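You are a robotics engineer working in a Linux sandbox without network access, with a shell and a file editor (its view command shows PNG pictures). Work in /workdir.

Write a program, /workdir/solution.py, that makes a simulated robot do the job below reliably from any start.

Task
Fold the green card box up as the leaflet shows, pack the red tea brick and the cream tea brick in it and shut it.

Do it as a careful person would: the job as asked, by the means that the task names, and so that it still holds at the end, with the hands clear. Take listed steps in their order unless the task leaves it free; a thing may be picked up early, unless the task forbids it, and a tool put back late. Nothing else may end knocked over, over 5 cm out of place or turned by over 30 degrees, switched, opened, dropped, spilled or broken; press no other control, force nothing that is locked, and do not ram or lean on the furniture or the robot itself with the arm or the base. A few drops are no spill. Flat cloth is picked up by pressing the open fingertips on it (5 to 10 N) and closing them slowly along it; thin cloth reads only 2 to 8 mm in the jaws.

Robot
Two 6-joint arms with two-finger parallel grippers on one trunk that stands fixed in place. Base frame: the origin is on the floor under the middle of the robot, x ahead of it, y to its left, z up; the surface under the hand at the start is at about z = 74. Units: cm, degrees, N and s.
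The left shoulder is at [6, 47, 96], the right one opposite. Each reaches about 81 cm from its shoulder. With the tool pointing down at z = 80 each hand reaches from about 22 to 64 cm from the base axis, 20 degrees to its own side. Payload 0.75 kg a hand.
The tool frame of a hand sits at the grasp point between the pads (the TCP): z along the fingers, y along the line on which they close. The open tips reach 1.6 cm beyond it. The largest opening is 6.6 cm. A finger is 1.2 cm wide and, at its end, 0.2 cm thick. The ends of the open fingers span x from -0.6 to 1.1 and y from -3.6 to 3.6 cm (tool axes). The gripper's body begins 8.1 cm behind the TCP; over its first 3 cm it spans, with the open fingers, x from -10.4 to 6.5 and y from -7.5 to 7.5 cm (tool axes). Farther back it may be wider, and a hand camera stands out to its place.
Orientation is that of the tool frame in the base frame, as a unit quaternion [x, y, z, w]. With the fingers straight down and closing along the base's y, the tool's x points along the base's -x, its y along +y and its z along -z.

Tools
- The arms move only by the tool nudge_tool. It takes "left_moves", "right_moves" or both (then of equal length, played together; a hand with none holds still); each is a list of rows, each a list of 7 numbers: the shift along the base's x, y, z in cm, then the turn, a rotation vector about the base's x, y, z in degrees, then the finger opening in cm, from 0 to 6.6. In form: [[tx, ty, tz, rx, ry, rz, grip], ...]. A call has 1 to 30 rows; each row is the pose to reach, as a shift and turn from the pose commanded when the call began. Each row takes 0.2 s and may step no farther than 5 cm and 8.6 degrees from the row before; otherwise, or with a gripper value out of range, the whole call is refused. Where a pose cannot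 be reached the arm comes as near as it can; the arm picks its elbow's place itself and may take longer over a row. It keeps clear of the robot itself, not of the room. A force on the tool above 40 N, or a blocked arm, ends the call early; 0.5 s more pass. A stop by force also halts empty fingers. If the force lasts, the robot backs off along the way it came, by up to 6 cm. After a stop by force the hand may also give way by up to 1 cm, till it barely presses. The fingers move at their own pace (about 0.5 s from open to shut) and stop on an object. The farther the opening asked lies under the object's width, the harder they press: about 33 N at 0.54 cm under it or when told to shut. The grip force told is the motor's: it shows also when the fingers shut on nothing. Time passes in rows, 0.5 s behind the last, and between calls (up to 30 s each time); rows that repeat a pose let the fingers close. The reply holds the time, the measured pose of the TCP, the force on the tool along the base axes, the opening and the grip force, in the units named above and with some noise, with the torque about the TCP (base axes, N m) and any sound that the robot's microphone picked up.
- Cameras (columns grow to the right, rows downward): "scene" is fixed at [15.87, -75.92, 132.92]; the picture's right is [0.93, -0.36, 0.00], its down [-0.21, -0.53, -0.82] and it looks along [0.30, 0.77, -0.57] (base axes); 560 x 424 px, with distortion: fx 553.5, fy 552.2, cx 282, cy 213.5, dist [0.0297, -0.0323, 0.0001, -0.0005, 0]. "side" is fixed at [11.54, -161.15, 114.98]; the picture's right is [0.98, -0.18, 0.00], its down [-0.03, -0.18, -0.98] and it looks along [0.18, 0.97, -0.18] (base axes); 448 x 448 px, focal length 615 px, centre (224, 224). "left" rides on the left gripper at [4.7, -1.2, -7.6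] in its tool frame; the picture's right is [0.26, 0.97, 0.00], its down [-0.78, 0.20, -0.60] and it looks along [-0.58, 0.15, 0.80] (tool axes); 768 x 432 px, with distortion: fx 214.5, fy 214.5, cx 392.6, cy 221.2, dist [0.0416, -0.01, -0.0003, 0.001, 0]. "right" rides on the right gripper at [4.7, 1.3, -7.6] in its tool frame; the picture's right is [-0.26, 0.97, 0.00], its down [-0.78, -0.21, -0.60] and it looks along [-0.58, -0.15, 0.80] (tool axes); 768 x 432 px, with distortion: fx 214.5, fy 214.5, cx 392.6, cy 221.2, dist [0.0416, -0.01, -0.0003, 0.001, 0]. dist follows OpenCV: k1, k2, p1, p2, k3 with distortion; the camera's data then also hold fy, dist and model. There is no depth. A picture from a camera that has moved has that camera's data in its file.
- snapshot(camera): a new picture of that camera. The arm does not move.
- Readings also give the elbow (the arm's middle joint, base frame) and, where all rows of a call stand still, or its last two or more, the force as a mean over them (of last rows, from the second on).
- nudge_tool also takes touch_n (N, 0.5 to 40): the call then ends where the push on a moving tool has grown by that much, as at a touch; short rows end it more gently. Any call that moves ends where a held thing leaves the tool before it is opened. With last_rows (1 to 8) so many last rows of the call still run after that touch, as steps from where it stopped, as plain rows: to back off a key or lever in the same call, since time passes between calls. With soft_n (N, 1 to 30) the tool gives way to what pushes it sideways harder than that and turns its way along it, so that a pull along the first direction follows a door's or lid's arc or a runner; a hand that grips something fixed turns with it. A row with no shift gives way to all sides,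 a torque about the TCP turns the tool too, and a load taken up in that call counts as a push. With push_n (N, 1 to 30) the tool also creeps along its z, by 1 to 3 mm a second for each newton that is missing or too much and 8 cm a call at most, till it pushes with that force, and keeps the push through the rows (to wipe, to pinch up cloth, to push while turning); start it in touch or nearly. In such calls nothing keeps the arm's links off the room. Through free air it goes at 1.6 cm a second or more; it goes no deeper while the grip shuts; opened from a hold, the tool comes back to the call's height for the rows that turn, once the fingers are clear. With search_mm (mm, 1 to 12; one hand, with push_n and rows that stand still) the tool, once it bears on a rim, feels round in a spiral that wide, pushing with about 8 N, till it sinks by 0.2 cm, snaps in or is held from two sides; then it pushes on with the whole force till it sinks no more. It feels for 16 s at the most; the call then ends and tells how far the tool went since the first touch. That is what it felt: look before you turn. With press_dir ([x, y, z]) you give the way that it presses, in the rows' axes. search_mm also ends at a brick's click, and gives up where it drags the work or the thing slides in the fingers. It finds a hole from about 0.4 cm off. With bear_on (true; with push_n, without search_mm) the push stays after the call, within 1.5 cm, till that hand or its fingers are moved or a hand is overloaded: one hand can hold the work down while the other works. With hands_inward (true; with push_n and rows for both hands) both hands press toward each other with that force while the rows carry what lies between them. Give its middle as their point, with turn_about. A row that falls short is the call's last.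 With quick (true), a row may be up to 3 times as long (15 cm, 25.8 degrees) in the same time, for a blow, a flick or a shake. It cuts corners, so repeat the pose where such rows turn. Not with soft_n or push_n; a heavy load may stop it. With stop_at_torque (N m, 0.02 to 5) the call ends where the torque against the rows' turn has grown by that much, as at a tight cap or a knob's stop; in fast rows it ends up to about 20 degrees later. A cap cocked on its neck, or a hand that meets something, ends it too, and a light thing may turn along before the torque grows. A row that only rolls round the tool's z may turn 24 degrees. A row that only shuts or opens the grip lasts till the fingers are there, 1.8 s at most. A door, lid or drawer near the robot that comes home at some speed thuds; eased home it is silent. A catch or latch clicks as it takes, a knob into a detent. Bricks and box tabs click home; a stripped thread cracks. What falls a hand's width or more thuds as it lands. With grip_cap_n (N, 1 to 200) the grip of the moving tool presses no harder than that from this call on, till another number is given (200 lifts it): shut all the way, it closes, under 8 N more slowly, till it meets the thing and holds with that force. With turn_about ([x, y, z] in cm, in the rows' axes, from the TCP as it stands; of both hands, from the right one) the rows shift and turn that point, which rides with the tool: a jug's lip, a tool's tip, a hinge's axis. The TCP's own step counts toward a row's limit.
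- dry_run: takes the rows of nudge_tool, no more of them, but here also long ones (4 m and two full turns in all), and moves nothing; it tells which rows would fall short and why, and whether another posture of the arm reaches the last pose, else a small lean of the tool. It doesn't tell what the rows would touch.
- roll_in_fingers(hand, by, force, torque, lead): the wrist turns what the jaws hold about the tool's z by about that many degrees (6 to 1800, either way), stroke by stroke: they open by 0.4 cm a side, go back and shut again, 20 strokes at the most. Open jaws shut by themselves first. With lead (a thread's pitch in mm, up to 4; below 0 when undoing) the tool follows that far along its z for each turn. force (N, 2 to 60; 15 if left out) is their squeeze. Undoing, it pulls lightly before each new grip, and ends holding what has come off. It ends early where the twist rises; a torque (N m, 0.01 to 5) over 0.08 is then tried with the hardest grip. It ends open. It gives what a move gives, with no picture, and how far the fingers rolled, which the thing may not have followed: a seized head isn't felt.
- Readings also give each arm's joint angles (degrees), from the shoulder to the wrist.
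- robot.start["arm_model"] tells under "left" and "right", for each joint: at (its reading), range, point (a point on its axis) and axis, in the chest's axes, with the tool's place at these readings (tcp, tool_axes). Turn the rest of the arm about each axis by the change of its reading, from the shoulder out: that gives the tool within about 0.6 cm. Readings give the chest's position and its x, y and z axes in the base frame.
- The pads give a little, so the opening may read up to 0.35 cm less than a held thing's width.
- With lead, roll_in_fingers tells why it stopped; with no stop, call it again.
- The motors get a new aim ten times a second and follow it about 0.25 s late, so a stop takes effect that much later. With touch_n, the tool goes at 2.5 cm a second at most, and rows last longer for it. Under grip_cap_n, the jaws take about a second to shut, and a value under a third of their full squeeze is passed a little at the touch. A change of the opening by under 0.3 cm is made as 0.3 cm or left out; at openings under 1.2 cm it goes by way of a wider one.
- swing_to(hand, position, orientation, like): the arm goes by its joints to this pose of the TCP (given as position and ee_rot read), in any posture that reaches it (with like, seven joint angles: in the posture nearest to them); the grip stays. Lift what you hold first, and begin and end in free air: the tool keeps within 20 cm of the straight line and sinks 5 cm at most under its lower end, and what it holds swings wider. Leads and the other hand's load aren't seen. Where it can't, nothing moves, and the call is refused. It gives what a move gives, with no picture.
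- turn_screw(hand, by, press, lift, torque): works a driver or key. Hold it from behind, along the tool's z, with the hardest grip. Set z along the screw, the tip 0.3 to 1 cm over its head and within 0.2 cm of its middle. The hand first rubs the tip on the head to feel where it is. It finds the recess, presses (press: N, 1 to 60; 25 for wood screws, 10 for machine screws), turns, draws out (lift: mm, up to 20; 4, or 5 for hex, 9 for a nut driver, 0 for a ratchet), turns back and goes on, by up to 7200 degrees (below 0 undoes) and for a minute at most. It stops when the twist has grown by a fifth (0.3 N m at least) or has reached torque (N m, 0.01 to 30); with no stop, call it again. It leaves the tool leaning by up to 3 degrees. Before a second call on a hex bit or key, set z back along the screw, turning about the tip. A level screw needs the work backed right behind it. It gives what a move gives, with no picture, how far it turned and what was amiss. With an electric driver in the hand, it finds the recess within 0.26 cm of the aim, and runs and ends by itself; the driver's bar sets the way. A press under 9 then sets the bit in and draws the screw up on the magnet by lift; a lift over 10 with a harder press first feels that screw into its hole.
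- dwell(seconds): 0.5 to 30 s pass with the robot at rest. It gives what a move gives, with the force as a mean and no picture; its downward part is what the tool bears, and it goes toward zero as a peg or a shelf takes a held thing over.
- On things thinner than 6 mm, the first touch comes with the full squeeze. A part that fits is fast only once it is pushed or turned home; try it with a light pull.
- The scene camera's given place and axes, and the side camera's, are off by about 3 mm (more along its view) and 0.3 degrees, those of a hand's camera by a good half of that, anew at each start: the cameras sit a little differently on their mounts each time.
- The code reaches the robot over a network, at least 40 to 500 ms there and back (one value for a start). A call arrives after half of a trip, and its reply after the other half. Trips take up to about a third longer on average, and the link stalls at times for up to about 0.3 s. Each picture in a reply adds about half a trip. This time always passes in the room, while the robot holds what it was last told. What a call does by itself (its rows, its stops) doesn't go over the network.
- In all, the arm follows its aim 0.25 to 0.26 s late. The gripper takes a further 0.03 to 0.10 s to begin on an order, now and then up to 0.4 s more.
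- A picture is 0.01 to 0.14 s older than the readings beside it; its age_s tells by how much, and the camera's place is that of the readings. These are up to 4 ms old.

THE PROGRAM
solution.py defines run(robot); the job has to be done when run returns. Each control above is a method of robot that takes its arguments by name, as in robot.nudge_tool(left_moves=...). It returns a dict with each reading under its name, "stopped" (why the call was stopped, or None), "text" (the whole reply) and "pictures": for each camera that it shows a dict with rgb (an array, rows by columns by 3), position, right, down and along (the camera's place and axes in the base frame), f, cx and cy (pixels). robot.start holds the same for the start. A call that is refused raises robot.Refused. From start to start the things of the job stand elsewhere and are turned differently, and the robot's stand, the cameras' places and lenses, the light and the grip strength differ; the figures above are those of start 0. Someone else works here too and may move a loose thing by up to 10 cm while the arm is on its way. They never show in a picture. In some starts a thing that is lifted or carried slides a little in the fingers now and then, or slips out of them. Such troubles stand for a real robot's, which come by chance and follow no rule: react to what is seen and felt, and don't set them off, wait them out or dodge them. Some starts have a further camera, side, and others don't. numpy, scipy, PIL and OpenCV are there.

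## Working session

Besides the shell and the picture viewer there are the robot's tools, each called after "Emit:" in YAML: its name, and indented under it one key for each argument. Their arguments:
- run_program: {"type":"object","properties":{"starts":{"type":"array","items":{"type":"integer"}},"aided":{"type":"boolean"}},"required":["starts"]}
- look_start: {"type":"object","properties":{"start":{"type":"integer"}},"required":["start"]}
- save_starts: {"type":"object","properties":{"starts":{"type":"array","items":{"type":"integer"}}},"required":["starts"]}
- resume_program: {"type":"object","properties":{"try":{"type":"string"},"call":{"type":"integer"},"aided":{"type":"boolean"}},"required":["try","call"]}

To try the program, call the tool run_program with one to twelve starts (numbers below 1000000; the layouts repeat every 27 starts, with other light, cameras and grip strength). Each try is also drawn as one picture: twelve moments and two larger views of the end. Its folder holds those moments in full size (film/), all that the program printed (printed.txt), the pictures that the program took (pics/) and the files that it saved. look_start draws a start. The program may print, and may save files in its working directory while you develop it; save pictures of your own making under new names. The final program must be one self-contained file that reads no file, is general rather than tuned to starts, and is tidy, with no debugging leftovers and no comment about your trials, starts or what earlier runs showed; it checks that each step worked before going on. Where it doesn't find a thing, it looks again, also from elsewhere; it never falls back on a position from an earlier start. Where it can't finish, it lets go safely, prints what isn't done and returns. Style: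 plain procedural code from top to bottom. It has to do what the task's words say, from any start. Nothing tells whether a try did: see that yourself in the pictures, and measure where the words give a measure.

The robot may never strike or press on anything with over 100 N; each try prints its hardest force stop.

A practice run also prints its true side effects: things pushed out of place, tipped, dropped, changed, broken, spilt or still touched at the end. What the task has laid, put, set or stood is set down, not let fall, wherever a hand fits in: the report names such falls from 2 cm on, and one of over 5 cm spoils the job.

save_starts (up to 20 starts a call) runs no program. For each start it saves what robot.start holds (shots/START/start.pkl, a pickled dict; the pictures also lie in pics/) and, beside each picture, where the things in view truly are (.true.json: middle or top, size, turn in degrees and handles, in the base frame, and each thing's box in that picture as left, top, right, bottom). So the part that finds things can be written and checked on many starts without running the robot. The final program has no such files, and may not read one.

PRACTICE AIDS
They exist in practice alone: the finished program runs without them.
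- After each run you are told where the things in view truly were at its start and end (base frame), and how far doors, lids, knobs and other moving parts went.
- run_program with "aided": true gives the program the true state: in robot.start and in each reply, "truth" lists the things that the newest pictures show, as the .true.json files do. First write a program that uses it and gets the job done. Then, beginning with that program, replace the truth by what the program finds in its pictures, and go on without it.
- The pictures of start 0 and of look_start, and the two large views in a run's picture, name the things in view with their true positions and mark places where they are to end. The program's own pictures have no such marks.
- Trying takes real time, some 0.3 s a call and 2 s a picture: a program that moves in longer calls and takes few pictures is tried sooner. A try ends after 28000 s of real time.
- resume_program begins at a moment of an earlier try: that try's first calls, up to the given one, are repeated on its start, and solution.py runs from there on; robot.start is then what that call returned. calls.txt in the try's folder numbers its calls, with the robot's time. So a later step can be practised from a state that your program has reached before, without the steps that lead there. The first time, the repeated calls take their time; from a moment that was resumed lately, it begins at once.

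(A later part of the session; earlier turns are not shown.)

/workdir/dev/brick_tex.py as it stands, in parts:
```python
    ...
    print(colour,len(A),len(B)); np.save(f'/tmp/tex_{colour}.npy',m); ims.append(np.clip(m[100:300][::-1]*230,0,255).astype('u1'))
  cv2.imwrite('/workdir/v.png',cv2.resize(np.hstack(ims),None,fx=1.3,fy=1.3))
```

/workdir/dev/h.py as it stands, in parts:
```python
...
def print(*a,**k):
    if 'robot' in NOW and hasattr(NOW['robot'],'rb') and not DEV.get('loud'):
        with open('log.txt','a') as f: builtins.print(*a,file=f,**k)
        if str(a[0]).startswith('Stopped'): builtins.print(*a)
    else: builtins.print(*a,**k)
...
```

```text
truly, parts that move: green card box left side turns from 90 (shut) to 0 (open) degrees: 0 at the start, 0 to 138.9 on the way, 89.7 at the end; green card box left front ear turns from 90 (shut) to 0 (open) degrees: -0 at the start, -9.6 to 145 on the way, 89.5 at the end; green card box left back ear turns from 90 (shut) to 0 (open) degrees: 0 at the start, -9.6 to 146.6 on the way, 89.3 at the end; green card box front wall turns from 90 (shut) to 0 (open) degrees: -0 at the start, -2.6 to 90.7 on the way, 89.3 at the end; green card box back wall turns from 90 (shut) to 0 (open) degrees: -0 at the start, -0.9 to 90.7 on the way, 87 at the end; green card box wall top turns from 90 (shut) to 0 (open) degrees: -0 at the start, -0.1 to 103 on the way, 82.2 at the end; green card box left lid wing turns from 90 (shut) to 0 (open) degrees: 0 at the start, 0 to 155.1 on the way, 92.1 at the end; green card box inner wall turns from 90 (shut) to 0 (open) degrees: 0 at the start, 0 to 100.5 on the way, 96.8 at the end

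start 167: the program ran to its end; ended at 1650 s after 829 calls; force stops 1, the hardest at 40 N; side effects: none; picture: runs/093_start167/film.png
truly, at the start (base frame, cm): green card box middle [46.3, 6.6, 74.1], turned 148.0 degrees; tea brick middle [40.4, -23.4, 74.8], turned -140.0 degrees; green card box inside top [46.2, 6.4, 74.3], turned 148.0 degrees; tea brick middle [64.1, -20.6, 74.8], turned -9.0 degrees; green card box right side middle [38.1, 11.7, 74.1], turned to 0.0 degrees (shut 90.0, open 0.0); green card box right front ear middle [43.0, 19.5, 74.1], turned to -0.0 degrees (shut 90.0, open 0.0); green card box right back ear middle [33.4, 4.2, 74.1], turned to 0.0 degrees (shut 90.0, open 0.0); green card box front wall middle [51.1, 14.2, 74.1], turned to -0.0 degrees (shut 90.0, open 0.0); green card box back wall middle [41.6, -1.0, 74.1], turned to -0.0 degrees (shut 90.0, open 0.0); green card box wall top middle [52.4, 16.2, 74.1], turned to -0.0 degrees (shut 90.0, open 0.0); green card box inner wall middle [53.6, 18.2, 74.1], turned to 0.0 degrees (shut 90.0, open 0.0); green card box left side middle [54.6, 1.4, 74.1], turned to 0.0 degrees (shut 90.0, open 0.0); green card box right lid wing middle [29.6, -3.8, 74.1], turned to 0.0 degrees (shut 90.0, open 0.0); green card box left front ear middle [59.4, 9.2, 74.1], turned to -0.0 degrees (shut 90.0, open 0.0); green card box lid middle [37.1, -8.2, 74.1], turned to 0.0 degrees (shut 90.0, open 0.0); green card box left back ear middle [49.8, -6.1, 74.1], turned to 0.0 degrees (shut 90.0, open 0.0)
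truly, at the end (base frame, cm): green card box middle [43.3, 6.0, 74.1], turned 19.0 degrees; tea brick middle [42.5, 9.8, 75.1], turned 15.0 degrees; green card box inside top [43.2, 6.1, 74.3], turned 19.0 degrees; tea brick middle [43.0, 4.1, 75.1], turned 17.0 degrees; green card box back wall middle [41.0, 12.6, 76.2], turned to 87.2 degrees (shut 90.0, open 0.0); green card box left back ear middle [36.1, 10.4, 76.2], turned to 89.4 degrees (shut 90.0, open 0.0); green card box right back ear middle [46.1, 13.9, 76.2], turned to 89.4 degrees (shut 90.0, open 0.0); green card box lid middle [43.1, 6.6, 77.9], turned to 95.7 degrees (shut 90.0, open 0.0); green card box left lid wing middle [36.4, 4.1, 76.4], turned to 93.5 degrees (shut 90.0, open 0.0); green card box left side middle [36.1, 3.4, 76.2], turned to 89.7 degrees (shut 90.0, open 0.0); green card box right lid wing middle [49.8, 8.8, 76.4], turned to 94.6 degrees (shut 90.0, open 0.0); green card box right side middle [50.5, 8.5, 76.2], turned to 89.7 degrees (shut 90.0, open 0.0); green card box left front ear middle [40.7, -1.9, 76.2], turned to 89.5 degrees (shut 90.0, open 0.0); green card box wall top middle [45.5, -0.3, 78.3], turned to 83.2 degrees (shut 90.0, open 0.0); green card box lid flap middle [45.2, 0.5, 76.0], turned to 83.8 degrees (shut 90.0, open 0.0); green card box inner wall middle [45.3, 0.1, 76.3], turned to 95.7 degrees (shut 90.0, open 0.0)
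truly, parts that move: green card box right side turns from 90 (shut) to 0 (open) degrees: 0 at the start, 0 to 139.9 on the way, 89.7 at the end; green card box right front ear turns from 90 (shut) to 0 (open) degrees: -0 at the start, -11.7 to 144.6 on the way, 89.5 at the end; green card box right back ear turns from 90 (shut) to 0 (open) degrees: 0 at the start, -11.7 to 146.6 on the way, 89.4 at the end; green card box front wall turns from 90 (shut) to 0 (open) degrees: -0 at the start, -0.6 to 91.3 on the way, 89.3 at the end; green card box back wall turns from 90 (shut) to 0 (open) degrees: -0 at the start, -0.8 to 90.6 on the way, 87.2 at the end; green card box wall top turns from 90 (shut) to 0 (open) degrees: -0 at the start, -0.2 to 111.5 on the way, 83.2 at the end; green card box inner wall turns from 90 (shut) to 0 (open) degrees: 0 at the start, 0 to 103.9 on the way, 95.7 at the end; green card box left side turns from 90 (shut) to 0 (open) degrees: 0 at the start, 0 to 138.5 on the way, 89.7 at the end
Looking again: stopped in row 5 (left hand): the force on the tool passed its limit at 40 N (the readings are from after the stop); the commanded pose is now the measured one.
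Looking again: the brick is not in the jaws.

start 168: the program ran to its end; ended at 1729 s after 694 calls; force stops 0; side effects: none; picture: runs/093_start168/film.png
truly, at the start (base frame, cm): green card box middle [37.2, 11.6, 74.1], turned 43.0 degrees; tea brick middle [59.1, 7.7, 74.8], turned -122.0 degrees; green card box inside top [37.1, 11.7, 74.3], turned 43.0 degrees; tea brick middle [57.8, -11.5, 74.8], turned 39.0 degrees; green card box right back ear middle [38.3, 24.7, 74.1], turned to 0.0 degrees (shut 90.0, open 0.0); green card box back wall middle [31.1, 18.2, 74.1], turned to -0.0 degrees (shut 90.0, open 0.0); green card box left front ear middle [36.2, -1.7, 74.1], turned to -0.0 degrees (shut 90.0, open 0.0); green card box right lid wing middle [31.7, 30.5, 74.1], turned to 0.0 degrees (shut 90.0, open 0.0); green card box lid middle [25.4, 24.4, 74.1], turned to 0.0 degrees (shut 90.0, open 0.0); green card box right side middle [44.3, 18.1, 74.1], turned to 0.0 degrees (shut 90.0, open 0.0); green card box left side middle [30.0, 5.0, 74.1], turned to 0.0 degrees (shut 90.0, open 0.0); green card box left back ear middle [24.0, 11.6, 74.1], turned to 0.0 degrees (shut 90.0, open 0.0); green card box left lid wing middle [18.8, 18.7, 74.1], turned to 0.0 degrees (shut 90.0, open 0.0); green card box inner wall middle [46.5, 1.5, 74.1], turned to 0.0 degrees (shut 90.0, open 0.0); green card box lid flap middle [20.0, 30.3, 74.1], turned to 0.0 degrees (shut 90.0, open 0.0); green card box wall top middle [44.9, 3.2, 74.1], turned to -0.0 degrees (shut 90.0, open 0.0)
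truly, at the end (base frame, cm): green card box middle [43.6, 6.6, 74.1], turned 19.0 degrees; tea brick middle [43.0, 10.4, 75.1], turned -163.0 degrees; green card box inside top [43.6, 6.8, 74.3], turned 19.0 degrees; tea brick middle [43.9, 4.8, 75.1], turned 20.0 degrees; green card box left back ear middle [36.4, 11.1, 76.2], turned to 89.3 degrees (shut 90.0, open 0.0); green card box back wall middle [41.3, 13.3, 76.2], turned to 86.9 degrees (shut 90.0, open 0.0); green card box right back ear middle [46.5, 14.6, 76.2], turned to 89.3 degrees (shut 90.0, open 0.0); green card box lid middle [43.4, 7.3, 78.2], turned to 93.2 degrees (shut 90.0, open 0.0); green card box left lid wing middle [36.8, 4.8, 76.7], turned to 95.7 degrees (shut 90.0, open 0.0); box leaflet middle [57.1, 50.4, 87.3], turned -37.0 degrees; green card box left side middle [36.4, 4.1, 76.2], turned to 89.6 degrees (shut 90.0, open 0.0); green card box right lid wing middle [50.2, 9.4, 76.7], turned to 94.3 degrees (shut 90.0, open 0.0); green card box right side middle [50.9, 9.2, 76.2], turned to 89.6 degrees (shut 90.0, open 0.0); green card box left front ear middle [41.0, -1.3, 76.2], turned to 89.5 degrees (shut 90.0, open 0.0); green card box wall top middle [45.8, 0.4, 78.3], turned to 80.6 degrees (shut 90.0, open 0.0); green card box lid flap middle [45.5, 1.2, 76.6], turned to 86.2 degrees (shut 90.0, open 0.0)
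truly, parts that move: green card box right back ear turns from 90 (shut) to 0 (open) degrees: 0 at the start, -10.9 to 147.3 on the way, 89.3 at the end; green card box back wall turns from 90 (shut) to 0 (open) degrees: -0 at the start, -0.3 to 90.7 on the way, 86.9 at the end; green card box left front ear turns from 90 (shut) to 0 (open) degrees: -0 at the start, -7.8 to 146.4 on the way, 89.5 at the end; green card box right lid wing turns from 90 (shut) to 0 (open) degrees: 0 at the start, 0 to 158.8 on the way, 94.3 at the end; green card box lid turns from 90 (shut) to 0 (open) degrees: 0 at the start, -0.1 to 93.4 on the way, 93.2 at the end; green card box right side turns from 90 (shut) to 0 (open) degrees: 0 at the start, 0 to 139.5 on the way, 89.6 at the end; green card box left side turns from 90 (shut) to 0 (open) degrees: 0 at the start, 0 to 138 on the way, 89.6 at the end; green card box left back ear turns from 90 (shut) to 0 (open) degrees: 0 at the start, -7.8 to 146.4 on the way, 89.3 at the end
Looking again: stopped in row 10 (left hand): the held thing left the tool; the commanded pose is now the measured one.

start 170: the program ran to its end; ended at 1657 s after 768 calls; force stops 0; side effects: none; picture: runs/093_start170/film.png
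truly, at the start (base frame, cm): green card box middle [32.1, 11.5, 74.1], turned 32.0 degrees; tea brick middle [59.2, -11.7, 74.8], turned -24.0 degrees; green card box inside top [32.0, 11.6, 74.3], turned 32.0 degrees; tea brick middle [51.6, 6.2, 74.8], turned -110.0 degrees; green card box right side middle [40.3, 16.7, 74.1], turned to 0.0 degrees (shut 90.0, open 0.0); green card box right back ear middle [35.5, 24.2, 74.1], turned to 0.0 degrees (shut 90.0, open 0.0); green card box back wall middle [27.3, 19.1, 74.1], turned to -0.0 degrees (shut 90.0, open 0.0); green card box right lid wing middle [30.0, 31.1, 74.1], turned to 0.0 degrees (shut 90.0, open 0.0); green card box right front ear middle [45.1, 8.9, 74.1], turned to -0.0 degrees (shut 90.0, open 0.0); green card box lid middle [22.8, 26.2, 74.1], turned to 0.0 degrees (shut 90.0, open 0.0); green card box front wall middle [36.8, 3.9, 74.1], turned to -0.0 degrees (shut 90.0, open 0.0); green card box wall top middle [38.1, 1.9, 74.1], turned to -0.0 degrees (shut 90.0, open 0.0); green card box left front ear middle [28.7, -1.4, 74.1], turned to -0.0 degrees (shut 90.0, open 0.0); green card box left back ear middle [19.1, 13.9, 74.1], turned to 0.0 degrees (shut 90.0, open 0.0); green card box left side middle [23.8, 6.3, 74.1], turned to 0.0 degrees (shut 90.0, open 0.0); green card box inner wall middle [39.4, -0.1, 74.1], turned to 0.0 degrees (shut 90.0, open 0.0)
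truly, at the end (base frame, cm): green card box middle [44.0, 4.2, 74.1], turned 16.0 degrees; tea brick middle [43.1, 7.9, 75.1], turned 14.0 degrees; green card box inside top [43.9, 4.4, 74.3], turned 16.0 degrees; tea brick middle [44.5, 2.4, 75.1], turned 16.0 degrees; green card box left back ear middle [37.0, 9.1, 76.2], turned to 89.3 degrees (shut 90.0, open 0.0); green card box back wall middle [42.0, 11.0, 76.2], turned to 86.8 degrees (shut 90.0, open 0.0); green card box right back ear middle [47.3, 12.0, 76.2], turned to 89.3 degrees (shut 90.0, open 0.0); box leaflet middle [61.8, 39.9, 87.3], turned -41.0 degrees; green card box lid middle [43.8, 4.9, 78.3], turned to 92.3 degrees (shut 90.0, open 0.0); green card box left lid wing middle [37.0, 2.7, 76.8], turned to 93.8 degrees (shut 90.0, open 0.0); green card box left front ear middle [40.8, -3.5, 76.2], turned to 89.5 degrees (shut 90.0, open 0.0); green card box left side middle [36.6, 2.1, 76.2], turned to 89.6 degrees (shut 90.0, open 0.0); green card box wall top middle [45.7, -2.1, 78.3], turned to 81.3 degrees (shut 90.0, open 0.0); green card box right lid wing middle [50.7, 6.6, 76.8], turned to 93.5 degrees (shut 90.0, open 0.0); green card box right side middle [51.3, 6.3, 76.2], turned to 89.6 degrees (shut 90.0, open 0.0); green card box front wall middle [45.8, -2.4, 76.2], turned to 89.3 degrees (shut 90.0, open 0.0)
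truly, parts that move: green card box right side turns from 90 (shut) to 0 (open) degrees: 0 at the start, 0 to 132 on the way, 89.6 at the end; green card box right back ear turns from 90 (shut) to 0 (open) degrees: 0 at the start, -0.2 to 146.4 on the way, 89.3 at the end; green card box back wall turns from 90 (shut) to 0 (open) degrees: -0 at the start, -1.2 to 90.8 on the way, 86.8 at the end; green card box right lid wing turns from 90 (shut) to 0 (open) degrees: 0 at the start, 0 to 157.9 on the way, 93.5 at the end; green card box right front ear turns from 90 (shut) to 0 (open) degrees: -0 at the start, -0.3 to 143.4 on the way, 89.5 at the end; green card box lid turns from 90 (shut) to 0 (open) degrees: 0 at the start, -0.6 to 92.3 on the way, 92.3 at the end; green card box front wall turns from 90 (shut) to 0 (open) degrees: -0 at the start, -3.8 to 90.7 on the way, 89.3 at the end; green card box wall top turns from 90 (shut) to 0 (open) degrees: -0 at the start, -0.2 to 97.3 on the way, 81.3 at the end
Looking again: stopped in row 7 (right hand): the held thing left the tool; the commanded pose is now the measured one.
Looking again: the flap has not gone in.

start 171: the program ran to its end; ended at 1534 s after 750 calls; force stops 0; side effects: none; picture: runs/093_start171/film.png
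truly, at the start (base frame, cm): green card box middle [48.8, -1.7, 74.1], turned 16.0 degrees; tea brick middle [33.7, -26.9, 74.8], turned -141.0 degrees; green card box inside top [48.7, -1.6, 74.3], turned 16.0 degrees; tea brick middle [56.2, -23.4, 74.8], turned -65.0 degrees; green card box left back ear middle [37.1, 4.2, 74.1], turned to 0.0 degrees (shut 90.0, open 0.0); green card box left lid wing middle [35.6, 12.9, 74.1], turned to 0.0 degrees (shut 90.0, open 0.0); green card box left side middle [39.4, -4.4, 74.1], turned to 0.0 degrees (shut 90.0, open 0.0); green card box left front ear middle [41.9, -13.2, 74.1], turned to -0.0 degrees (shut 90.0, open 0.0); green card box inner wall middle [52.5, -15.0, 74.1], turned to 0.0 degrees (shut 90.0, open 0.0); green card box wall top middle [51.9, -12.7, 74.1], turned to -0.0 degrees (shut 90.0, open 0.0); green card box back wall middle [46.4, 6.9, 74.1], turned to -0.0 degrees (shut 90.0, open 0.0); green card box front wall middle [51.2, -10.4, 74.1], turned to -0.0 degrees (shut 90.0, open 0.0); green card box lid middle [44.1, 15.0, 74.1], turned to 0.0 degrees (shut 90.0, open 0.0); green card box lid flap middle [41.9, 22.7, 74.1], turned to 0.0 degrees (shut 90.0, open 0.0); green card box right front ear middle [60.6, -7.9, 74.1], turned to -0.0 degrees (shut 90.0, open 0.0); green card box right back ear middle [55.7, 9.5, 74.1], turned to 0.0 degrees (shut 90.0, open 0.0)
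truly, at the end (base frame, cm): green card box middle [43.4, 8.0, 74.1], turned 19.0 degrees; tea brick middle [41.9, 11.5, 75.1], turned 19.0 degrees; green card box inside top [43.3, 8.1, 74.3], turned 19.0 degrees; tea brick middle [43.9, 6.3, 75.1], turned 19.0 degrees; green card box left back ear middle [36.2, 12.4, 76.2], turned to 89.3 degrees (shut 90.0, open 0.0); green card box back wall middle [41.1, 14.6, 76.2], turned to 87.0 degrees (shut 90.0, open 0.0); green card box right back ear middle [46.2, 16.0, 76.2], turned to 89.3 degrees (shut 90.0, open 0.0); green card box lid middle [43.1, 8.6, 78.2], turned to 93.5 degrees (shut 90.0, open 0.0); green card box left lid wing middle [36.5, 6.1, 76.7], turned to 94.8 degrees (shut 90.0, open 0.0); green card box left side middle [36.1, 5.4, 76.2], turned to 89.6 degrees (shut 90.0, open 0.0); green card box right lid wing middle [50.0, 10.8, 76.7], turned to 91.4 degrees (shut 90.0, open 0.0); green card box right side middle [50.6, 10.5, 76.2], turned to 89.6 degrees (shut 90.0, open 0.0); green card box wall top middle [45.5, 1.7, 78.3], turned to 82.4 degrees (shut 90.0, open 0.0); green card box lid flap middle [45.3, 2.5, 76.5], turned to 86.0 degrees (shut 90.0, open 0.0); green card box inner wall middle [45.4, 2.1, 76.3], turned to 96.6 degrees (shut 90.0, open 0.0); green card box left front ear middle [40.7, 0.1, 76.2], turned to 89.5 degrees (shut 90.0, open 0.0)
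truly, parts that move: green card box left back ear turns from 90 (shut) to 0 (open) degrees: 0 at the start, -7.6 to 146.6 on the way, 89.3 at the end; green card box left lid wing turns from 90 (shut) to 0 (open) degrees: 0 at the start, 0 to 159.3 on the way, 94.8 at the end; green card box left side turns from 90 (shut) to 0 (open) degrees: 0 at the start, 0 to 137.9 on the way, 89.6 at the end; green card box left front ear turns from 90 (shut) to 0 (open) degrees: -0 at the start, -7.6 to 144.7 on the way, 89.5 at the end; green card box inner wall turns from 90 (shut) to 0 (open) degrees: 0 at the start, 0 to 99.9 on the way, 96.6 at the end; green card box wall top turns from 90 (shut) to 0 (open) degrees: -0 at the start, -0.2 to 103.2 on the way, 82.4 at the end; green card box back wall turns from 90 (shut) to 0 (open) degrees: -0 at the start, -1.5 to 90.8 on the way, 87 at the end; green card box front wall turns from 90 (shut) to 0 (open) degrees: -0 at the start, -2.1 to 91.1 on the way, 89.3 at the end

start 172: the program ran to its end; ended at 1475 s after 709 calls; force stops 0; side effects: none; picture: runs/093_start172/film.png
truly, at the start (base frame, cm): green card box middle [34.4, 5.6, 74.1], turned 5.0 degrees; tea brick middle [59.4, -21.7, 74.8], turned -167.0 degrees; green card box inside top [34.4, 5.8, 74.3], turned 5.0 degrees; tea brick middle [37.1, -27.0, 74.8], turned 93.0 degrees; green card box back wall middle [33.7, 14.6, 74.1], turned to -0.0 degrees (shut 90.0, open 0.0); green card box left back ear middle [24.0, 13.7, 74.1], turned to 0.0 degrees (shut 90.0, open 0.0); green card box inner wall middle [35.6, -8.1, 74.1], turned to 0.0 degrees (shut 90.0, open 0.0); green card box right back ear middle [43.3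, 15.3, 74.1], turned to 0.0 degrees (shut 90.0, open 0.0); green card box left side middle [24.7, 4.8, 74.1], turned to -0.0 degrees (shut 90.0, open 0.0); green card box lid middle [33.0, 23.0, 74.1], turned to -0.0 degrees (shut 90.0, open 0.0); green card box right side middle [44.1, 6.4, 74.1], turned to 0.0 degrees (shut 90.0, open 0.0); green card box wall top middle [35.4, -5.7, 74.1], turned to -0.0 degrees (shut 90.0, open 0.0); green card box left lid wing middle [24.3, 22.5, 74.1], turned to 0.0 degrees (shut 90.0, open 0.0); green card box front wall middle [35.2, -3.3, 74.1], turned to -0.0 degrees (shut 90.0, open 0.0); green card box right lid wing middle [41.7, 24.0, 74.1], turned to 0.0 degrees (shut 90.0, open 0.0); green card box left front ear middle [25.5, -4.3, 74.1], turned to -0.0 degrees (shut 90.0, open 0.0)
truly, at the end (base frame, cm): green card box middle [43.7, 6.0, 74.1], turned 18.0 degrees; tea brick middle [42.8, 9.7, 75.1], turned -162.0 degrees; green card box inside top [43.7, 6.2, 74.3], turned 18.0 degrees; tea brick middle [44.2, 4.2, 75.1], turned -162.0 degrees; green card box left back ear middle [36.6, 10.6, 76.2], turned to 89.3 degrees (shut 90.0, open 0.0); green card box back wall middle [41.5, 12.7, 76.2], turned to 86.9 degrees (shut 90.0, open 0.0); green card box right back ear middle [46.7, 14.0, 76.2], turned to 89.3 degrees (shut 90.0, open 0.0); green card box lid middle [43.5, 6.7, 78.2], turned to 93.2 degrees (shut 90.0, open 0.0); green card box left lid wing middle [36.9, 4.2, 76.7], turned to 93.8 degrees (shut 90.0, open 0.0); green card box left side middle [36.5, 3.6, 76.2], turned to 89.6 degrees (shut 90.0, open 0.0); green card box right lid wing middle [50.4, 8.7, 76.7], turned to 90.8 degrees (shut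 90.0, open 0.0); green card box right side middle [51.0, 8.4, 76.2], turned to 89.6 degrees (shut 90.0, open 0.0); green card box left front ear middle [41.0, -1.9, 76.2], turned to 89.5 degrees (shut 90.0, open 0.0); green card box wall top middle [45.8, -0.3, 78.3], turned to 83.2 degrees (shut 90.0, open 0.0); green card box lid flap middle [45.6, 0.5, 76.6], turned to 86.1 degrees (shut 90.0, open 0.0); green card box inner wall middle [45.7, 0.1, 76.3], turned to 95.7 degrees (shut 90.0, open 0.0)
truly, parts that move: green card box back wall turns from 90 (shut) to 0 (open) degrees: -0 at the start, -0.5 to 90.9 on the way, 86.9 at the end; green card box left back ear turns from 90 (shut) to 0 (open) degrees: 0 at the start, -10.2 to 146.4 on the way, 89.3 at the end; green card box inner wall turns from 90 (shut) to 0 (open) degrees: 0 at the start, -2.8 to 99 on the way, 95.7 at the end; green card box right back ear turns from 90 (shut) to 0 (open) degrees: 0 at the start, -8.2 to 146.7 on the way, 89.3 at the end; green card box left side turns from 90 (shut) to 0 (open) degrees: -0 at the start, -0 to 139.2 on the way, 89.6 at the end; green card box lid turns from 90 (shut) to 0 (open) degrees: -0 at the start, -0.1 to 93.2 on the way, 93.2 at the end; green card box right side turns from 90 (shut) to 0 (open) degrees: 0 at the start, 0 to 138.2 on the way, 89.6 at the end; green card box wall top turns from 90 (shut) to 0 (open) degrees: -0 at the start, -0.2 to 113 on the way, 83.2 at the end

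start 173: the program ran to its end; ended at 1576 s after 729 calls; force stops 0; side effects: none; picture: runs/093_start173/film.png
truly, at the start (base frame, cm): green card box middle [47.8, -0.2, 74.1], turned -12.0 degrees; tea brick middle [37.6, -34.7, 74.8], turned 93.0 degrees; green card box inside top [47.9, 0.0, 74.3], turned -12.0 degrees; tea brick middle [49.3, -32.3, 74.8], turned -127.0 degrees; green card box inner wall middle [45.0, -13.6, 74.1], turned to 0.0 degrees (shut 90.0, open 0.0); green card box left side middle [38.3, 1.8, 74.1], turned to 0.0 degrees (shut 90.0, open 0.0); green card box left front ear middle [36.5, -7.2, 74.1], turned to -0.0 degrees (shut 90.0, open 0.0); green card box wall top middle [45.5, -11.3, 74.1], turned to -0.0 degrees (shut 90.0, open 0.0); green card box left back ear middle [40.2, 10.5, 74.1], turned to 0.0 degrees (shut 90.0, open 0.0); green card box front wall middle [46.0, -9.0, 74.1], turned to -0.0 degrees (shut 90.0, open 0.0); green card box back wall middle [49.7, 8.6, 74.1], turned to -0.0 degrees (shut 90.0, open 0.0); green card box left lid wing middle [42.9, 18.9, 74.1], turned to 0.0 degrees (shut 90.0, open 0.0); green card box right front ear middle [55.5, -11.1, 74.1], turned to -0.0 degrees (shut 90.0, open 0.0); green card box lid middle [51.4, 16.9, 74.1], turned to 0.0 degrees (shut 90.0, open 0.0); green card box right side middle [57.3, -2.2, 74.1], turned to 0.0 degrees (shut 90.0, open 0.0); green card box right back ear middle [59.1, 6.5, 74.1], turned to 0.0 degrees (shut 90.0, open 0.0)
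truly, at the end (base frame, cm): green card box middle [44.2, 7.1, 74.1], turned 20.0 degrees; tea brick middle [43.1, 10.7, 75.1], turned -160.0 degrees; green card box inside top [44.2, 7.2, 74.3], turned 20.0 degrees; tea brick middle [44.6, 5.3, 75.1], turned 19.0 degrees; green card box left back ear middle [37.0, 11.5, 76.2], turned to 89.3 degrees (shut 90.0, open 0.0); green card box back wall middle [41.8, 13.7, 76.2], turned to 86.9 degrees (shut 90.0, open 0.0); green card box right back ear middle [47.0, 15.1, 76.2], turned to 89.3 degrees (shut 90.0, open 0.0); green card box lid middle [44.0, 7.7, 78.3], turned to 92.7 degrees (shut 90.0, open 0.0); green card box left lid wing middle [37.5, 5.1, 76.8], turned to 96.0 degrees (shut 90.0, open 0.0); green card box left side middle [37.0, 4.4, 76.2], turned to 89.6 degrees (shut 90.0, open 0.0); green card box right lid wing middle [50.8, 9.9, 76.8], turned to 91.4 degrees (shut 90.0, open 0.0); green card box right side middle [51.4, 9.7, 76.2], turned to 89.6 degrees (shut 90.0, open 0.0); green card box left front ear middle [41.7, -0.9, 76.2], turned to 89.5 degrees (shut 90.0, open 0.0); green card box wall top middle [46.5, 0.9, 78.3], turned to 80.0 degrees (shut 90.0, open 0.0); green card box lid flap middle [46.2, 1.6, 76.7], turned to 86.5 degrees (shut 90.0, open 0.0); green card box inner wall middle [46.4, 1.2, 76.3], turned to 98.9 degrees (shut 90.0, open 0.0)
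truly, parts that move: green card box inner wall turns from 90 (shut) to 0 (open) degrees: 0 at the start, 0 to 107.9 on the way, 98.9 at the end; green card box left side turns from 90 (shut) to 0 (open) degrees: 0 at the start, 0 to 136.8 on the way, 89.6 at the end; green card box left front ear turns from 90 (shut) to 0 (open) degrees: -0 at the start, -5.1 to 141.6 on the way, 89.5 at the end; green card box wall top turns from 90 (shut) to 0 (open) degrees: -0 at the start, -0 to 101.7 on the way, 80 at the end; green card box left back ear turns from 90 (shut) to 0 (open) degrees: 0 at the start, -5.1 to 146.5 on the way, 89.3 at the end; green card box front wall turns from 90 (shut) to 0 (open) degrees: -0 at the start, -1.8 to 91.9 on the way, 89.4 at the end; green card box back wall turns from 90 (shut) to 0 (open) degrees: -0 at the start, -0.4 to 90.8 on the way, 86.9 at the end; green card box left lid wing turns from 90 (shut) to 0 (open) degrees: 0 at the start, 0 to 161.7 on the way, 96 at the end

start 175: the program ran to its end; ended at 1469 s after 704 calls; force stops 0; side effects: none; picture: runs/093_start175/film.png
truly, at the start (base frame, cm): green card box middle [40.8, 4.6, 74.1], turned 5.0 degrees; tea brick middle [28.0, -24.4, 74.8], turned -153.0 degrees; green card box inside top [40.8, 4.8, 74.3], turned 5.0 degrees; tea brick middle [41.2, -28.7, 74.8], turned 58.0 degrees; green card box left back ear middle [30.3, 12.6, 74.1], turned to 0.0 degrees (shut 90.0, open 0.0); green card box left side middle [31.1, 3.7, 74.1], turned to 0.0 degrees (shut 90.0, open 0.0); green card box back wall middle [39.9, 13.5, 74.1], turned to -0.0 degrees (shut 90.0, open 0.0); green card box left lid wing middle [30.4, 21.4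, 74.1], turned to 0.0 degrees (shut 90.0, open 0.0); green card box left front ear middle [32.0, -5.4, 74.1], turned to -0.0 degrees (shut 90.0, open 0.0); green card box lid middle [39.1, 22.0, 74.1], turned to 0.0 degrees (shut 90.0, open 0.0); green card box front wall middle [41.7, -4.3, 74.1], turned to -0.0 degrees (shut 90.0, open 0.0); green card box right back ear middle [49.6, 14.4, 74.1], turned to 0.0 degrees (shut 90.0, open 0.0); green card box right side middle [50.5, 5.5, 74.1], turned to 0.0 degrees (shut 90.0, open 0.0); green card box wall top middle [41.9, -6.7, 74.1], turned to -0.0 degrees (shut 90.0, open 0.0); green card box inner wall middle [42.1, -9.0, 74.1], turned to 0.0 degrees (shut 90.0, open 0.0); green card box right lid wing middle [47.8, 23.0, 74.1], turned to 0.0 degrees (shut 90.0, open 0.0)
truly, at the end (base frame, cm): green card box middle [42.6, 6.4, 74.1], turned 18.0 degrees; tea brick middle [41.6, 10.1, 75.1], turned 17.0 degrees; green card box inside top [42.6, 6.5, 74.3], turned 18.0 degrees; tea brick middle [43.3, 4.7, 75.1], turned -162.0 degrees; green card box left back ear middle [35.5, 11.0, 76.2], turned to 89.3 degrees (shut 90.0, open 0.0); green card box back wall middle [40.4, 13.1, 76.2], turned to 86.9 degrees (shut 90.0, open 0.0); green card box right back ear middle [45.6, 14.3, 76.2], turned to 89.3 degrees (shut 90.0, open 0.0); green card box lid middle [42.4, 7.1, 78.3], turned to 92.7 degrees (shut 90.0, open 0.0); green card box left lid wing middle [35.8, 4.6, 76.8], turned to 96.1 degrees (shut 90.0, open 0.0); green card box left side middle [35.3, 4.0, 76.2], turned to 89.6 degrees (shut 90.0, open 0.0); green card box right lid wing middle [49.3, 9.0, 76.8], turned to 92.5 degrees (shut 90.0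, open 0.0); green card box right side middle [49.9, 8.8, 76.2], turned to 89.6 degrees (shut 90.0, open 0.0); green card box left front ear middle [39.8, -1.5, 76.2], turned to 89.5 degrees (shut 90.0, open 0.0); green card box wall top middle [44.7, 0.1, 78.3], turned to 80.5 degrees (shut 90.0, open 0.0); green card box lid flap middle [44.4, 0.9, 76.7], turned to 86.5 degrees (shut 90.0, open 0.0); green card box inner wall middle [44.6, 0.5, 76.3], turned to 98.4 degrees (shut 90.0, open 0.0)
truly, parts that move: green card box left back ear turns from 90 (shut) to 0 (open) degrees: 0 at the start, -12.3 to 146.1 on the way, 89.3 at the end; green card box left side turns from 90 (shut) to 0 (open) degrees: 0 at the start, 0 to 140.2 on the way, 89.6 at the end; green card box back wall turns from 90 (shut) to 0 (open) degrees: -0 at the start, -1 to 90.7 on the way, 86.9 at the end; green card box left lid wing turns from 90 (shut) to 0 (open) degrees: 0 at the start, 0 to 161.5 on the way, 96.1 at the end; green card box left front ear turns from 90 (shut) to 0 (open) degrees: -0 at the start, -12.4 to 143.7 on the way, 89.5 at the end; green card box lid turns from 90 (shut) to 0 (open) degrees: 0 at the start, -0.4 to 93.4 on the way, 92.7 at the end; green card box front wall turns from 90 (shut) to 0 (open) degrees: -0 at the start, -2.6 to 91 on the way, 89.4 at the end; green card box right back ear turns from 90 (shut) to 0 (open) degrees: 0 at the start, -6.9 to 146.8 on the way, 89.3 at the end
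Looking again: the brick is not in the jaws.

start 176: the program ran to its end; ended at 1643 s after 797 calls; force stops 0; side effects: none; picture: runs/093_start176/film.png
truly, at the start (base frame, cm): green card box middle [36.4, -0.9, 74.1], turned -14.0 degrees; tea brick middle [30.7, -26.0, 74.8], turned 25.0 degrees; green card box inside top [36.5, -0.7, 74.3], turned -14.0 degrees; tea brick middle [48.4, -27.4, 74.8], turned 7.0 degrees; green card box back wall middle [38.5, 7.8, 74.1], turned to -0.0 degrees (shut 90.0, open 0.0); green card box left back ear middle [29.1, 10.0, 74.1], turned to 0.0 degrees (shut 90.0, open 0.0); green card box left side middle [27.0, 1.4, 74.1], turned to 0.0 degrees (shut 90.0, open 0.0); green card box inner wall middle [33.2, -14.2, 74.1], turned to 0.0 degrees (shut 90.0, open 0.0); green card box right front ear middle [43.7, -12.0, 74.1], turned to -0.0 degrees (shut 90.0, open 0.0); green card box lid middle [40.5, 16.1, 74.1], turned to 0.0 degrees (shut 90.0, open 0.0); green card box wall top middle [33.8, -11.9, 74.1], turned to -0.0 degrees (shut 90.0, open 0.0); green card box right back ear middle [47.9, 5.5, 74.1], turned to 0.0 degrees (shut 90.0, open 0.0); green card box right side middle [45.9, -3.2, 74.1], turned to 0.0 degrees (shut 90.0, open 0.0); green card box front wall middle [34.3, -9.6, 74.1], turned to -0.0 degrees (shut 90.0, open 0.0); green card box left lid wing middle [32.1, 18.3, 74.1], turned to 0.0 degrees (shut 90.0, open 0.0); green card box left front ear middle [24.9, -7.5, 74.1], turned to -0.0 degrees (shut 90.0, open 0.0)
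truly, at the end (base frame, cm): green card box middle [43.2, 6.2, 74.1], turned 15.0 degrees; tea brick middle [42.3, 9.8, 75.1], turned 14.0 degrees; green card box inside top [43.2, 6.3, 74.3], turned 15.0 degrees; tea brick middle [43.7, 4.4, 75.1], turned 13.0 degrees; green card box left back ear middle [36.4, 11.2, 76.2], turned to 89.3 degrees (shut 90.0, open 0.0); green card box back wall middle [41.4, 12.9, 76.2], turned to 87.0 degrees (shut 90.0, open 0.0); green card box right back ear middle [46.7, 13.9, 76.2], turned to 89.3 degrees (shut 90.0, open 0.0); green card box lid middle [43.0, 6.8, 78.2], turned to 93.5 degrees (shut 90.0, open 0.0); green card box left lid wing middle [36.3, 4.8, 76.7], turned to 94.9 degrees (shut 90.0, open 0.0); green card box left side middle [35.8, 4.2, 76.2], turned to 89.6 degrees (shut 90.0, open 0.0); green card box right lid wing middle [50.0, 8.4, 76.7], turned to 93.0 degrees (shut 90.0, open 0.0); green card box right side middle [50.6, 8.1, 76.2], turned to 89.6 degrees (shut 90.0, open 0.0); green card box left front ear middle [40.0, -1.5, 76.2], turned to 89.5 degrees (shut 90.0, open 0.0); green card box wall top middle [44.9, -0.2, 78.3], turned to 84.5 degrees (shut 90.0, open 0.0); green card box lid flap middle [44.7, 0.6, 76.5], turned to 85.9 degrees (shut 90.0, open 0.0); green card box inner wall middle [44.8, 0.1, 76.3], turned to 94.5 degrees (shut 90.0, open 0.0)
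truly, parts that move: green card box back wall turns from 90 (shut) to 0 (open) degrees: -0 at the start, -0.4 to 90.8 on the way, 87 at the end; green card box left back ear turns from 90 (shut) to 0 (open) degrees: 0 at the start, -12.7 to 145.9 on the way, 89.3 at the end; green card box left side turns from 90 (shut) to 0 (open) degrees: 0 at the start, 0 to 140.3 on the way, 89.6 at the end; green card box inner wall turns from 90 (shut) to 0 (open) degrees: 0 at the start, 0 to 100.8 on the way, 94.5 at the end; green card box right front ear turns from 90 (shut) to 0 (open) degrees: -0 at the start, -9 to 143.6 on the way, 89.5 at the end; green card box lid turns from 90 (shut) to 0 (open) degrees: 0 at the start, -0.1 to 93.5 on the way, 93.5 at the end; green card box wall top turns from 90 (shut) to 0 (open) degrees: -0 at the start, -0.2 to 110.2 on the way, 84.5 at the end; green card box right back ear turns from 90 (shut) to 0 (open) degrees: 0 at the start, -9.2 to 146.7 on the way, 89.3 at the end

start 178: the program ran to its end; ended at 1411 s after 660 calls; force stops 0; side effects: none; picture: runs/093_start178/film.png
truly, at the start (base frame, cm): green card box middle [39.8, 9.2, 74.1], turned -157.0 degrees; tea brick middle [33.9, -22.6, 74.8], turned -88.0 degrees; green card box inside top [39.9, 9.1, 74.3], turned -157.0 degrees; tea brick middle [60.5, -26.6, 74.8], turned -47.0 degrees; green card box right side middle [30.9, 5.4, 74.1], turned to 0.0 degrees (shut 90.0, open 0.0); green card box right back ear middle [34.4, -2.8, 74.1], turned to 0.0 degrees (shut 90.0, open 0.0); green card box right front ear middle [27.3, 13.8, 74.1], turned to -0.0 degrees (shut 90.0, open 0.0); green card box back wall middle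 [43.4, 1.0, 74.1], turned to -0.0 degrees (shut 90.0, open 0.0); green card box front wall middle [36.3, 17.5, 74.1], turned to -0.0 degrees (shut 90.0, open 0.0); green card box wall top middle [35.3, 19.7, 74.1], turned to -0.0 degrees (shut 90.0, open 0.0); green card box lid flap middle [49.9, -14.1, 74.1], turned to 0.0 degrees (shut 90.0, open 0.0); green card box inner wall middle [34.4, 21.8, 74.1], turned to 0.0 degrees (shut 90.0, open 0.0); green card box left side middle [48.8, 13.0, 74.1], turned to 0.0 degrees (shut 90.0, open 0.0); green card box right lid wing middle [38.8, -10.5, 74.1], turned to 0.0 degrees (shut 90.0, open 0.0); green card box left back ear middle [52.2, 4.9, 74.1], turned to 0.0 degrees (shut 90.0, open 0.0); green card box lid middle [46.7, -6.8, 74.1], turned to 0.0 degrees (shut 90.0, open 0.0)
truly, at the end (base frame, cm): green card box middle [44.2, 5.8, 74.1], turned 19.0 degrees; tea brick middle [43.0, 9.4, 75.1], turned -162.0 degrees; green card box inside top [44.1, 6.0, 74.3], turned 19.0 degrees; tea brick middle [44.3, 3.9, 75.1], turned 19.0 degrees; green card box left back ear middle [37.0, 10.3, 76.2], turned to 89.3 degrees (shut 90.0, open 0.0); green card box back wall middle [41.9, 12.4, 76.2], turned to 86.8 degrees (shut 90.0, open 0.0); green card box right back ear middle [47.1, 13.8, 76.2], turned to 89.3 degrees (shut 90.0, open 0.0); green card box lid middle [44.0, 6.5, 78.4], turned to 91.8 degrees (shut 90.0, open 0.0); green card box left lid wing middle [37.3, 3.9, 76.9], turned to 93.5 degrees (shut 90.0, open 0.0); green card box left side middle [37.0, 3.3, 76.2], turned to 89.6 degrees (shut 90.0, open 0.0); green card box right lid wing middle [50.8, 8.5, 76.9], turned to 93.0 degrees (shut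 90.0, open 0.0); green card box left front ear middle [41.5, -2.1, 76.2], turned to 89.5 degrees (shut 90.0, open 0.0); green card box right side middle [51.4, 8.3, 76.2], turned to 89.6 degrees (shut 90.0, open 0.0); green card box wall top middle [46.4, -0.4, 78.3], turned to 81.3 degrees (shut 90.0, open 0.0); green card box front wall middle [46.5, -0.8, 76.2], turned to 89.3 degrees (shut 90.0, open 0.0); green card box lid flap middle [46.1, 0.3, 77.0], turned to 87.3 degrees (shut 90.0, open 0.0)
truly, parts that move: green card box right side turns from 90 (shut) to 0 (open) degrees: 0 at the start, 0 to 139.7 on the way, 89.6 at the end; green card box right back ear turns from 90 (shut) to 0 (open) degrees: 0 at the start, -11.4 to 146.8 on the way, 89.3 at the end; green card box right front ear turns from 90 (shut) to 0 (open) degrees: -0 at the start, -11.5 to 143.7 on the way, 89.5 at the end; green card box back wall turns from 90 (shut) to 0 (open) degrees: -0 at the start, -1 to 90.8 on the way, 86.8 at the end; green card box front wall turns from 90 (shut) to 0 (open) degrees: -0 at the start, -2.8 to 90.7 on the way, 89.3 at the end; green card box wall top turns from 90 (shut) to 0 (open) degrees: -0 at the start, -0.2 to 104.4 on the way, 81.3 at the end; green card box lid flap turns from 90 (shut) to 0 (open) degrees: 0 at the start, 0 to 126.9 on the way, 87.3 at the end; green card box inner wall turns from 90 (shut) to 0 (open) degrees: 0 at the start, 0 to 107.4 on the way, 97.6 at the end
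```

```bash
cd /workdir; ls runs/093_start164 runs/093_start164/film; python3 -c "
from PIL import Image
print(Image.open('runs/093_start164/film.png').size)"; head -5 runs/093_start164/calls.txt; for s in 164 167 168 170 175; do echo == $s; grep -n -i "stop\|left the" runs/093_start$s/calls.txt | cut -c1-220; done
```

```text
runs/093_start164:
calls.txt
film
film.png
pics
printed.txt
solution.py

runs/093_start164/film:
00_0s.png
01_56s.png
02_103s.png
03_164s.png
04_277s.png
05_385s.png
06_601s.png
07_793s.png
08_976s.png
09_1207s.png
10_1415s.png
11_1734s.png
(1280, 1000)
1 2.9 s nudge_tool
2 7.3 s nudge_tool
3 7.7 s snapshot
4 10.9 s nudge_tool
5 11.4 s snapshot
== 164
== 167
== 168
== 170
== 175
```

View /workdir/runs/093_start170/film.png

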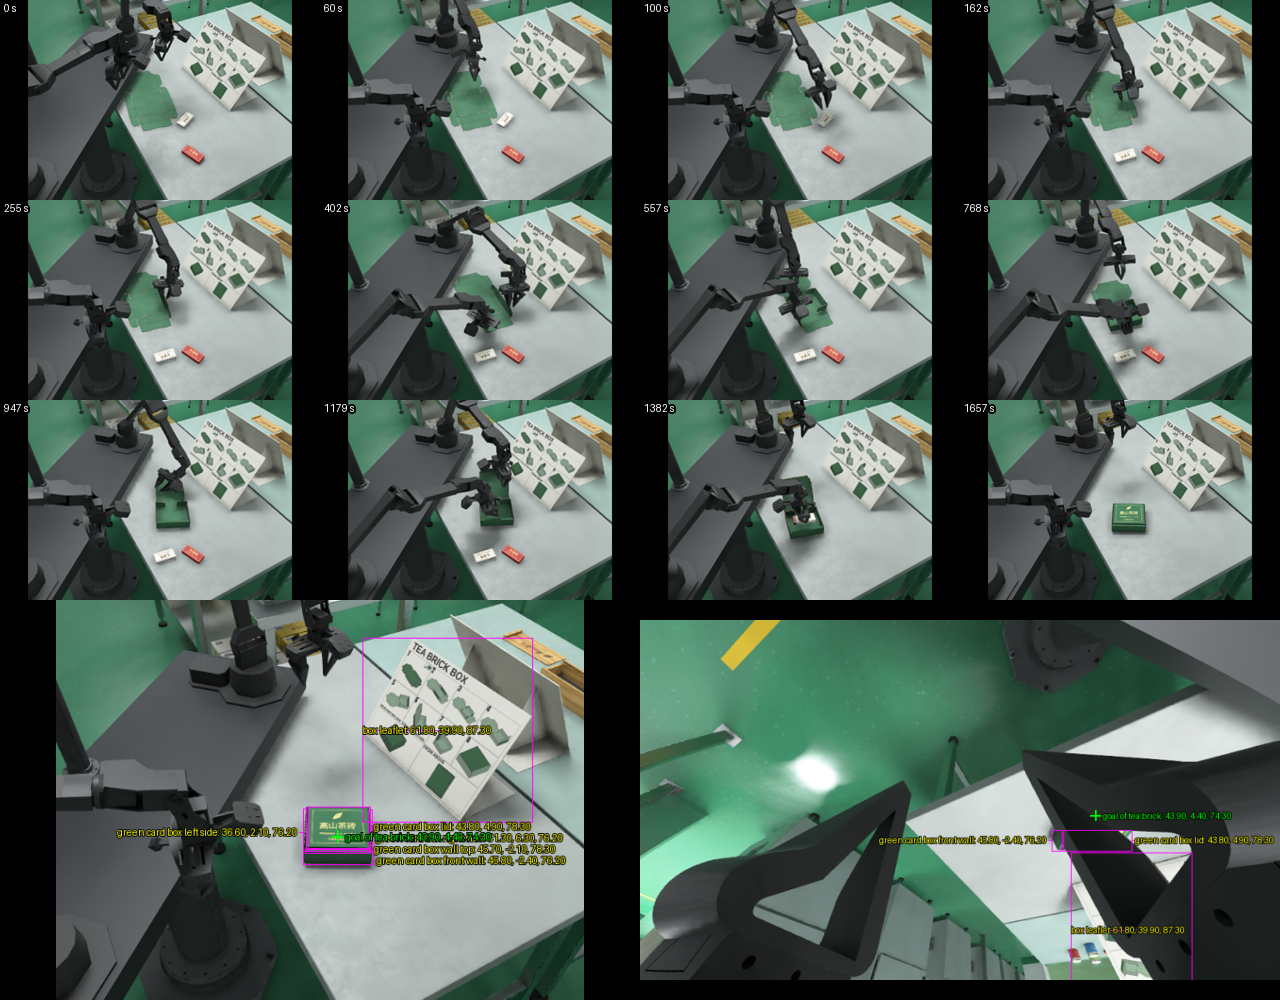

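```bash
cd /workdir && cat > dev/ends.py <<'E'
import sys,glob,cv2,numpy as np
ims=[]
for d in sorted(glob.glob(f'/workdir/runs/{int(sys.argv[1]):03d}_start*')):
    im=cv2.imread(sorted(glob.glob(d+'/film/11_*'))[0]); h,w=im.shape[:2]
    hsv=cv2.cvtColor(im,cv2.COLOR_BGR2HSV)
    c=im[int(h*0.40):int(h*0.78),int(w*0.35):int(w*0.73)]; c=cv2.resize(c,(320,242),interpolation=cv2.INTER_CUBIC)
    cv2.putText(c,d.split('start')[1],(4,18),0,0.6,(0,255,255),2); ims.append(c)
while len(ims)%4: ims.append(0*ims[0])
cv2.imwrite('/workdir/v.png',np.vstack([np.hstack(ims[i:i+4]) for i in range(0,len(ims),4)]))
E
python3 dev/ends.py 93; ls runs/093_start168/pics | head -5; ls runs/093_start168/pics | wc -l
```

```text
000_left.json
000_left.png
000_right.json
000_right.png
000_scene.json
230
```

View /workdir/v.png

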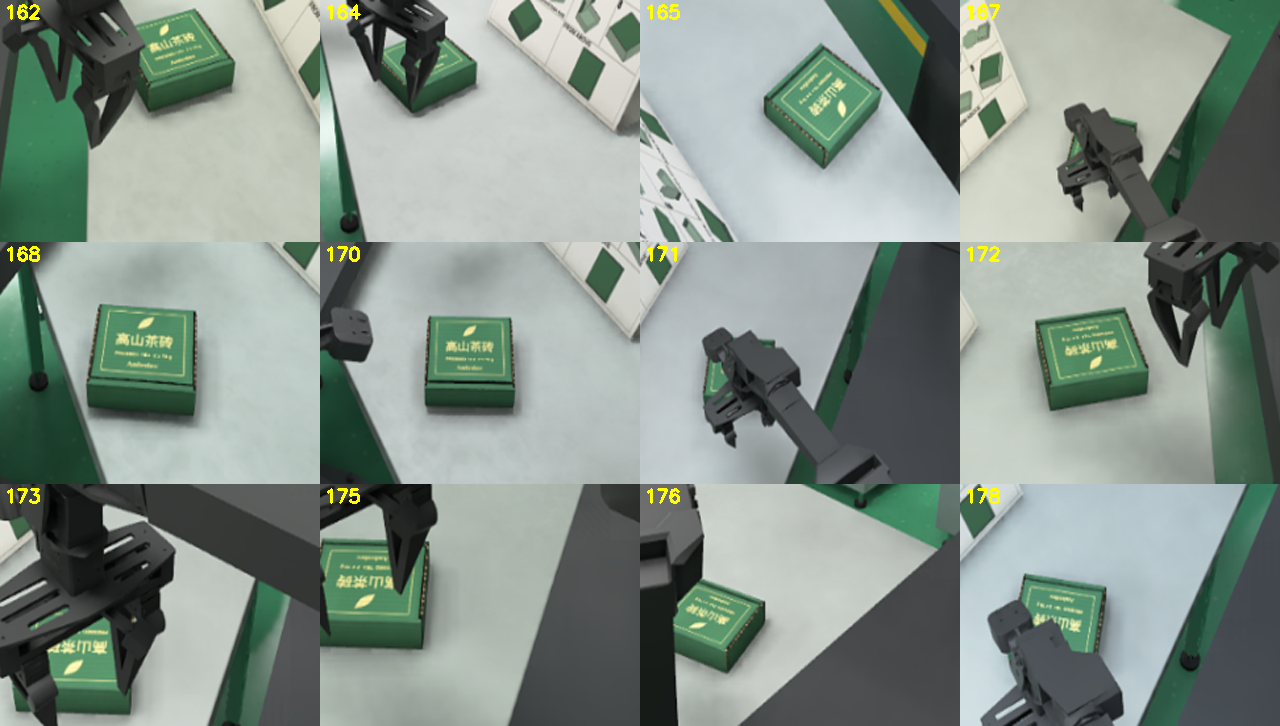

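```bash
cd /workdir && cat > dev/ends2.py <<'E'
import sys,glob,cv2,numpy as np
ims=[]
for d in sorted(glob.glob(f'/workdir/runs/{int(sys.argv[1]):03d}_start*')):
    im=cv2.imread(sorted(glob.glob(d+'/pics/*_left.png'))[-1])
    c=cv2.resize(im[70:230,290:500],(320,244),interpolation=cv2.INTER_CUBIC)
    cv2.putText(c,d.split('start')[1],(4,18),0,0.6,(0,255,255),2); ims.append(c)
while len(ims)%4: ims.append(0*ims[0])
cv2.imwrite('/workdir/v.png',np.vstack([np.hstack(ims[i:i+4]) for i in range(0,len(ims),4)]))
E
python3 dev/ends2.py 93; ls runs/093_start168/pics | grep png | tail -32 | tr '\n' ' '; cat runs/093_start168/printed.txt | cut -c1-200
```

```text
575_left.png 578_right.png 583_left.png 597_left.png 599_left.png 608_left.png 612_left.png 619_left.png 621_left.png 628_left.png 630_left.png 632_left.png 640_left.png 642_left.png 645_right.png 653_left.png 655_left.png 657_left.png 669_left.png 671_left.png 674_right.png 676_right.png 678_right.png 693_right.png 695_right.png 699_left.png 706_left.png 709_right.png 713_left.png 723_right.png 736_right.png 754_left.png Looking again: stopped in row 10 (left hand): the held thing left the tool; the commanded pose is now the measured one.
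```

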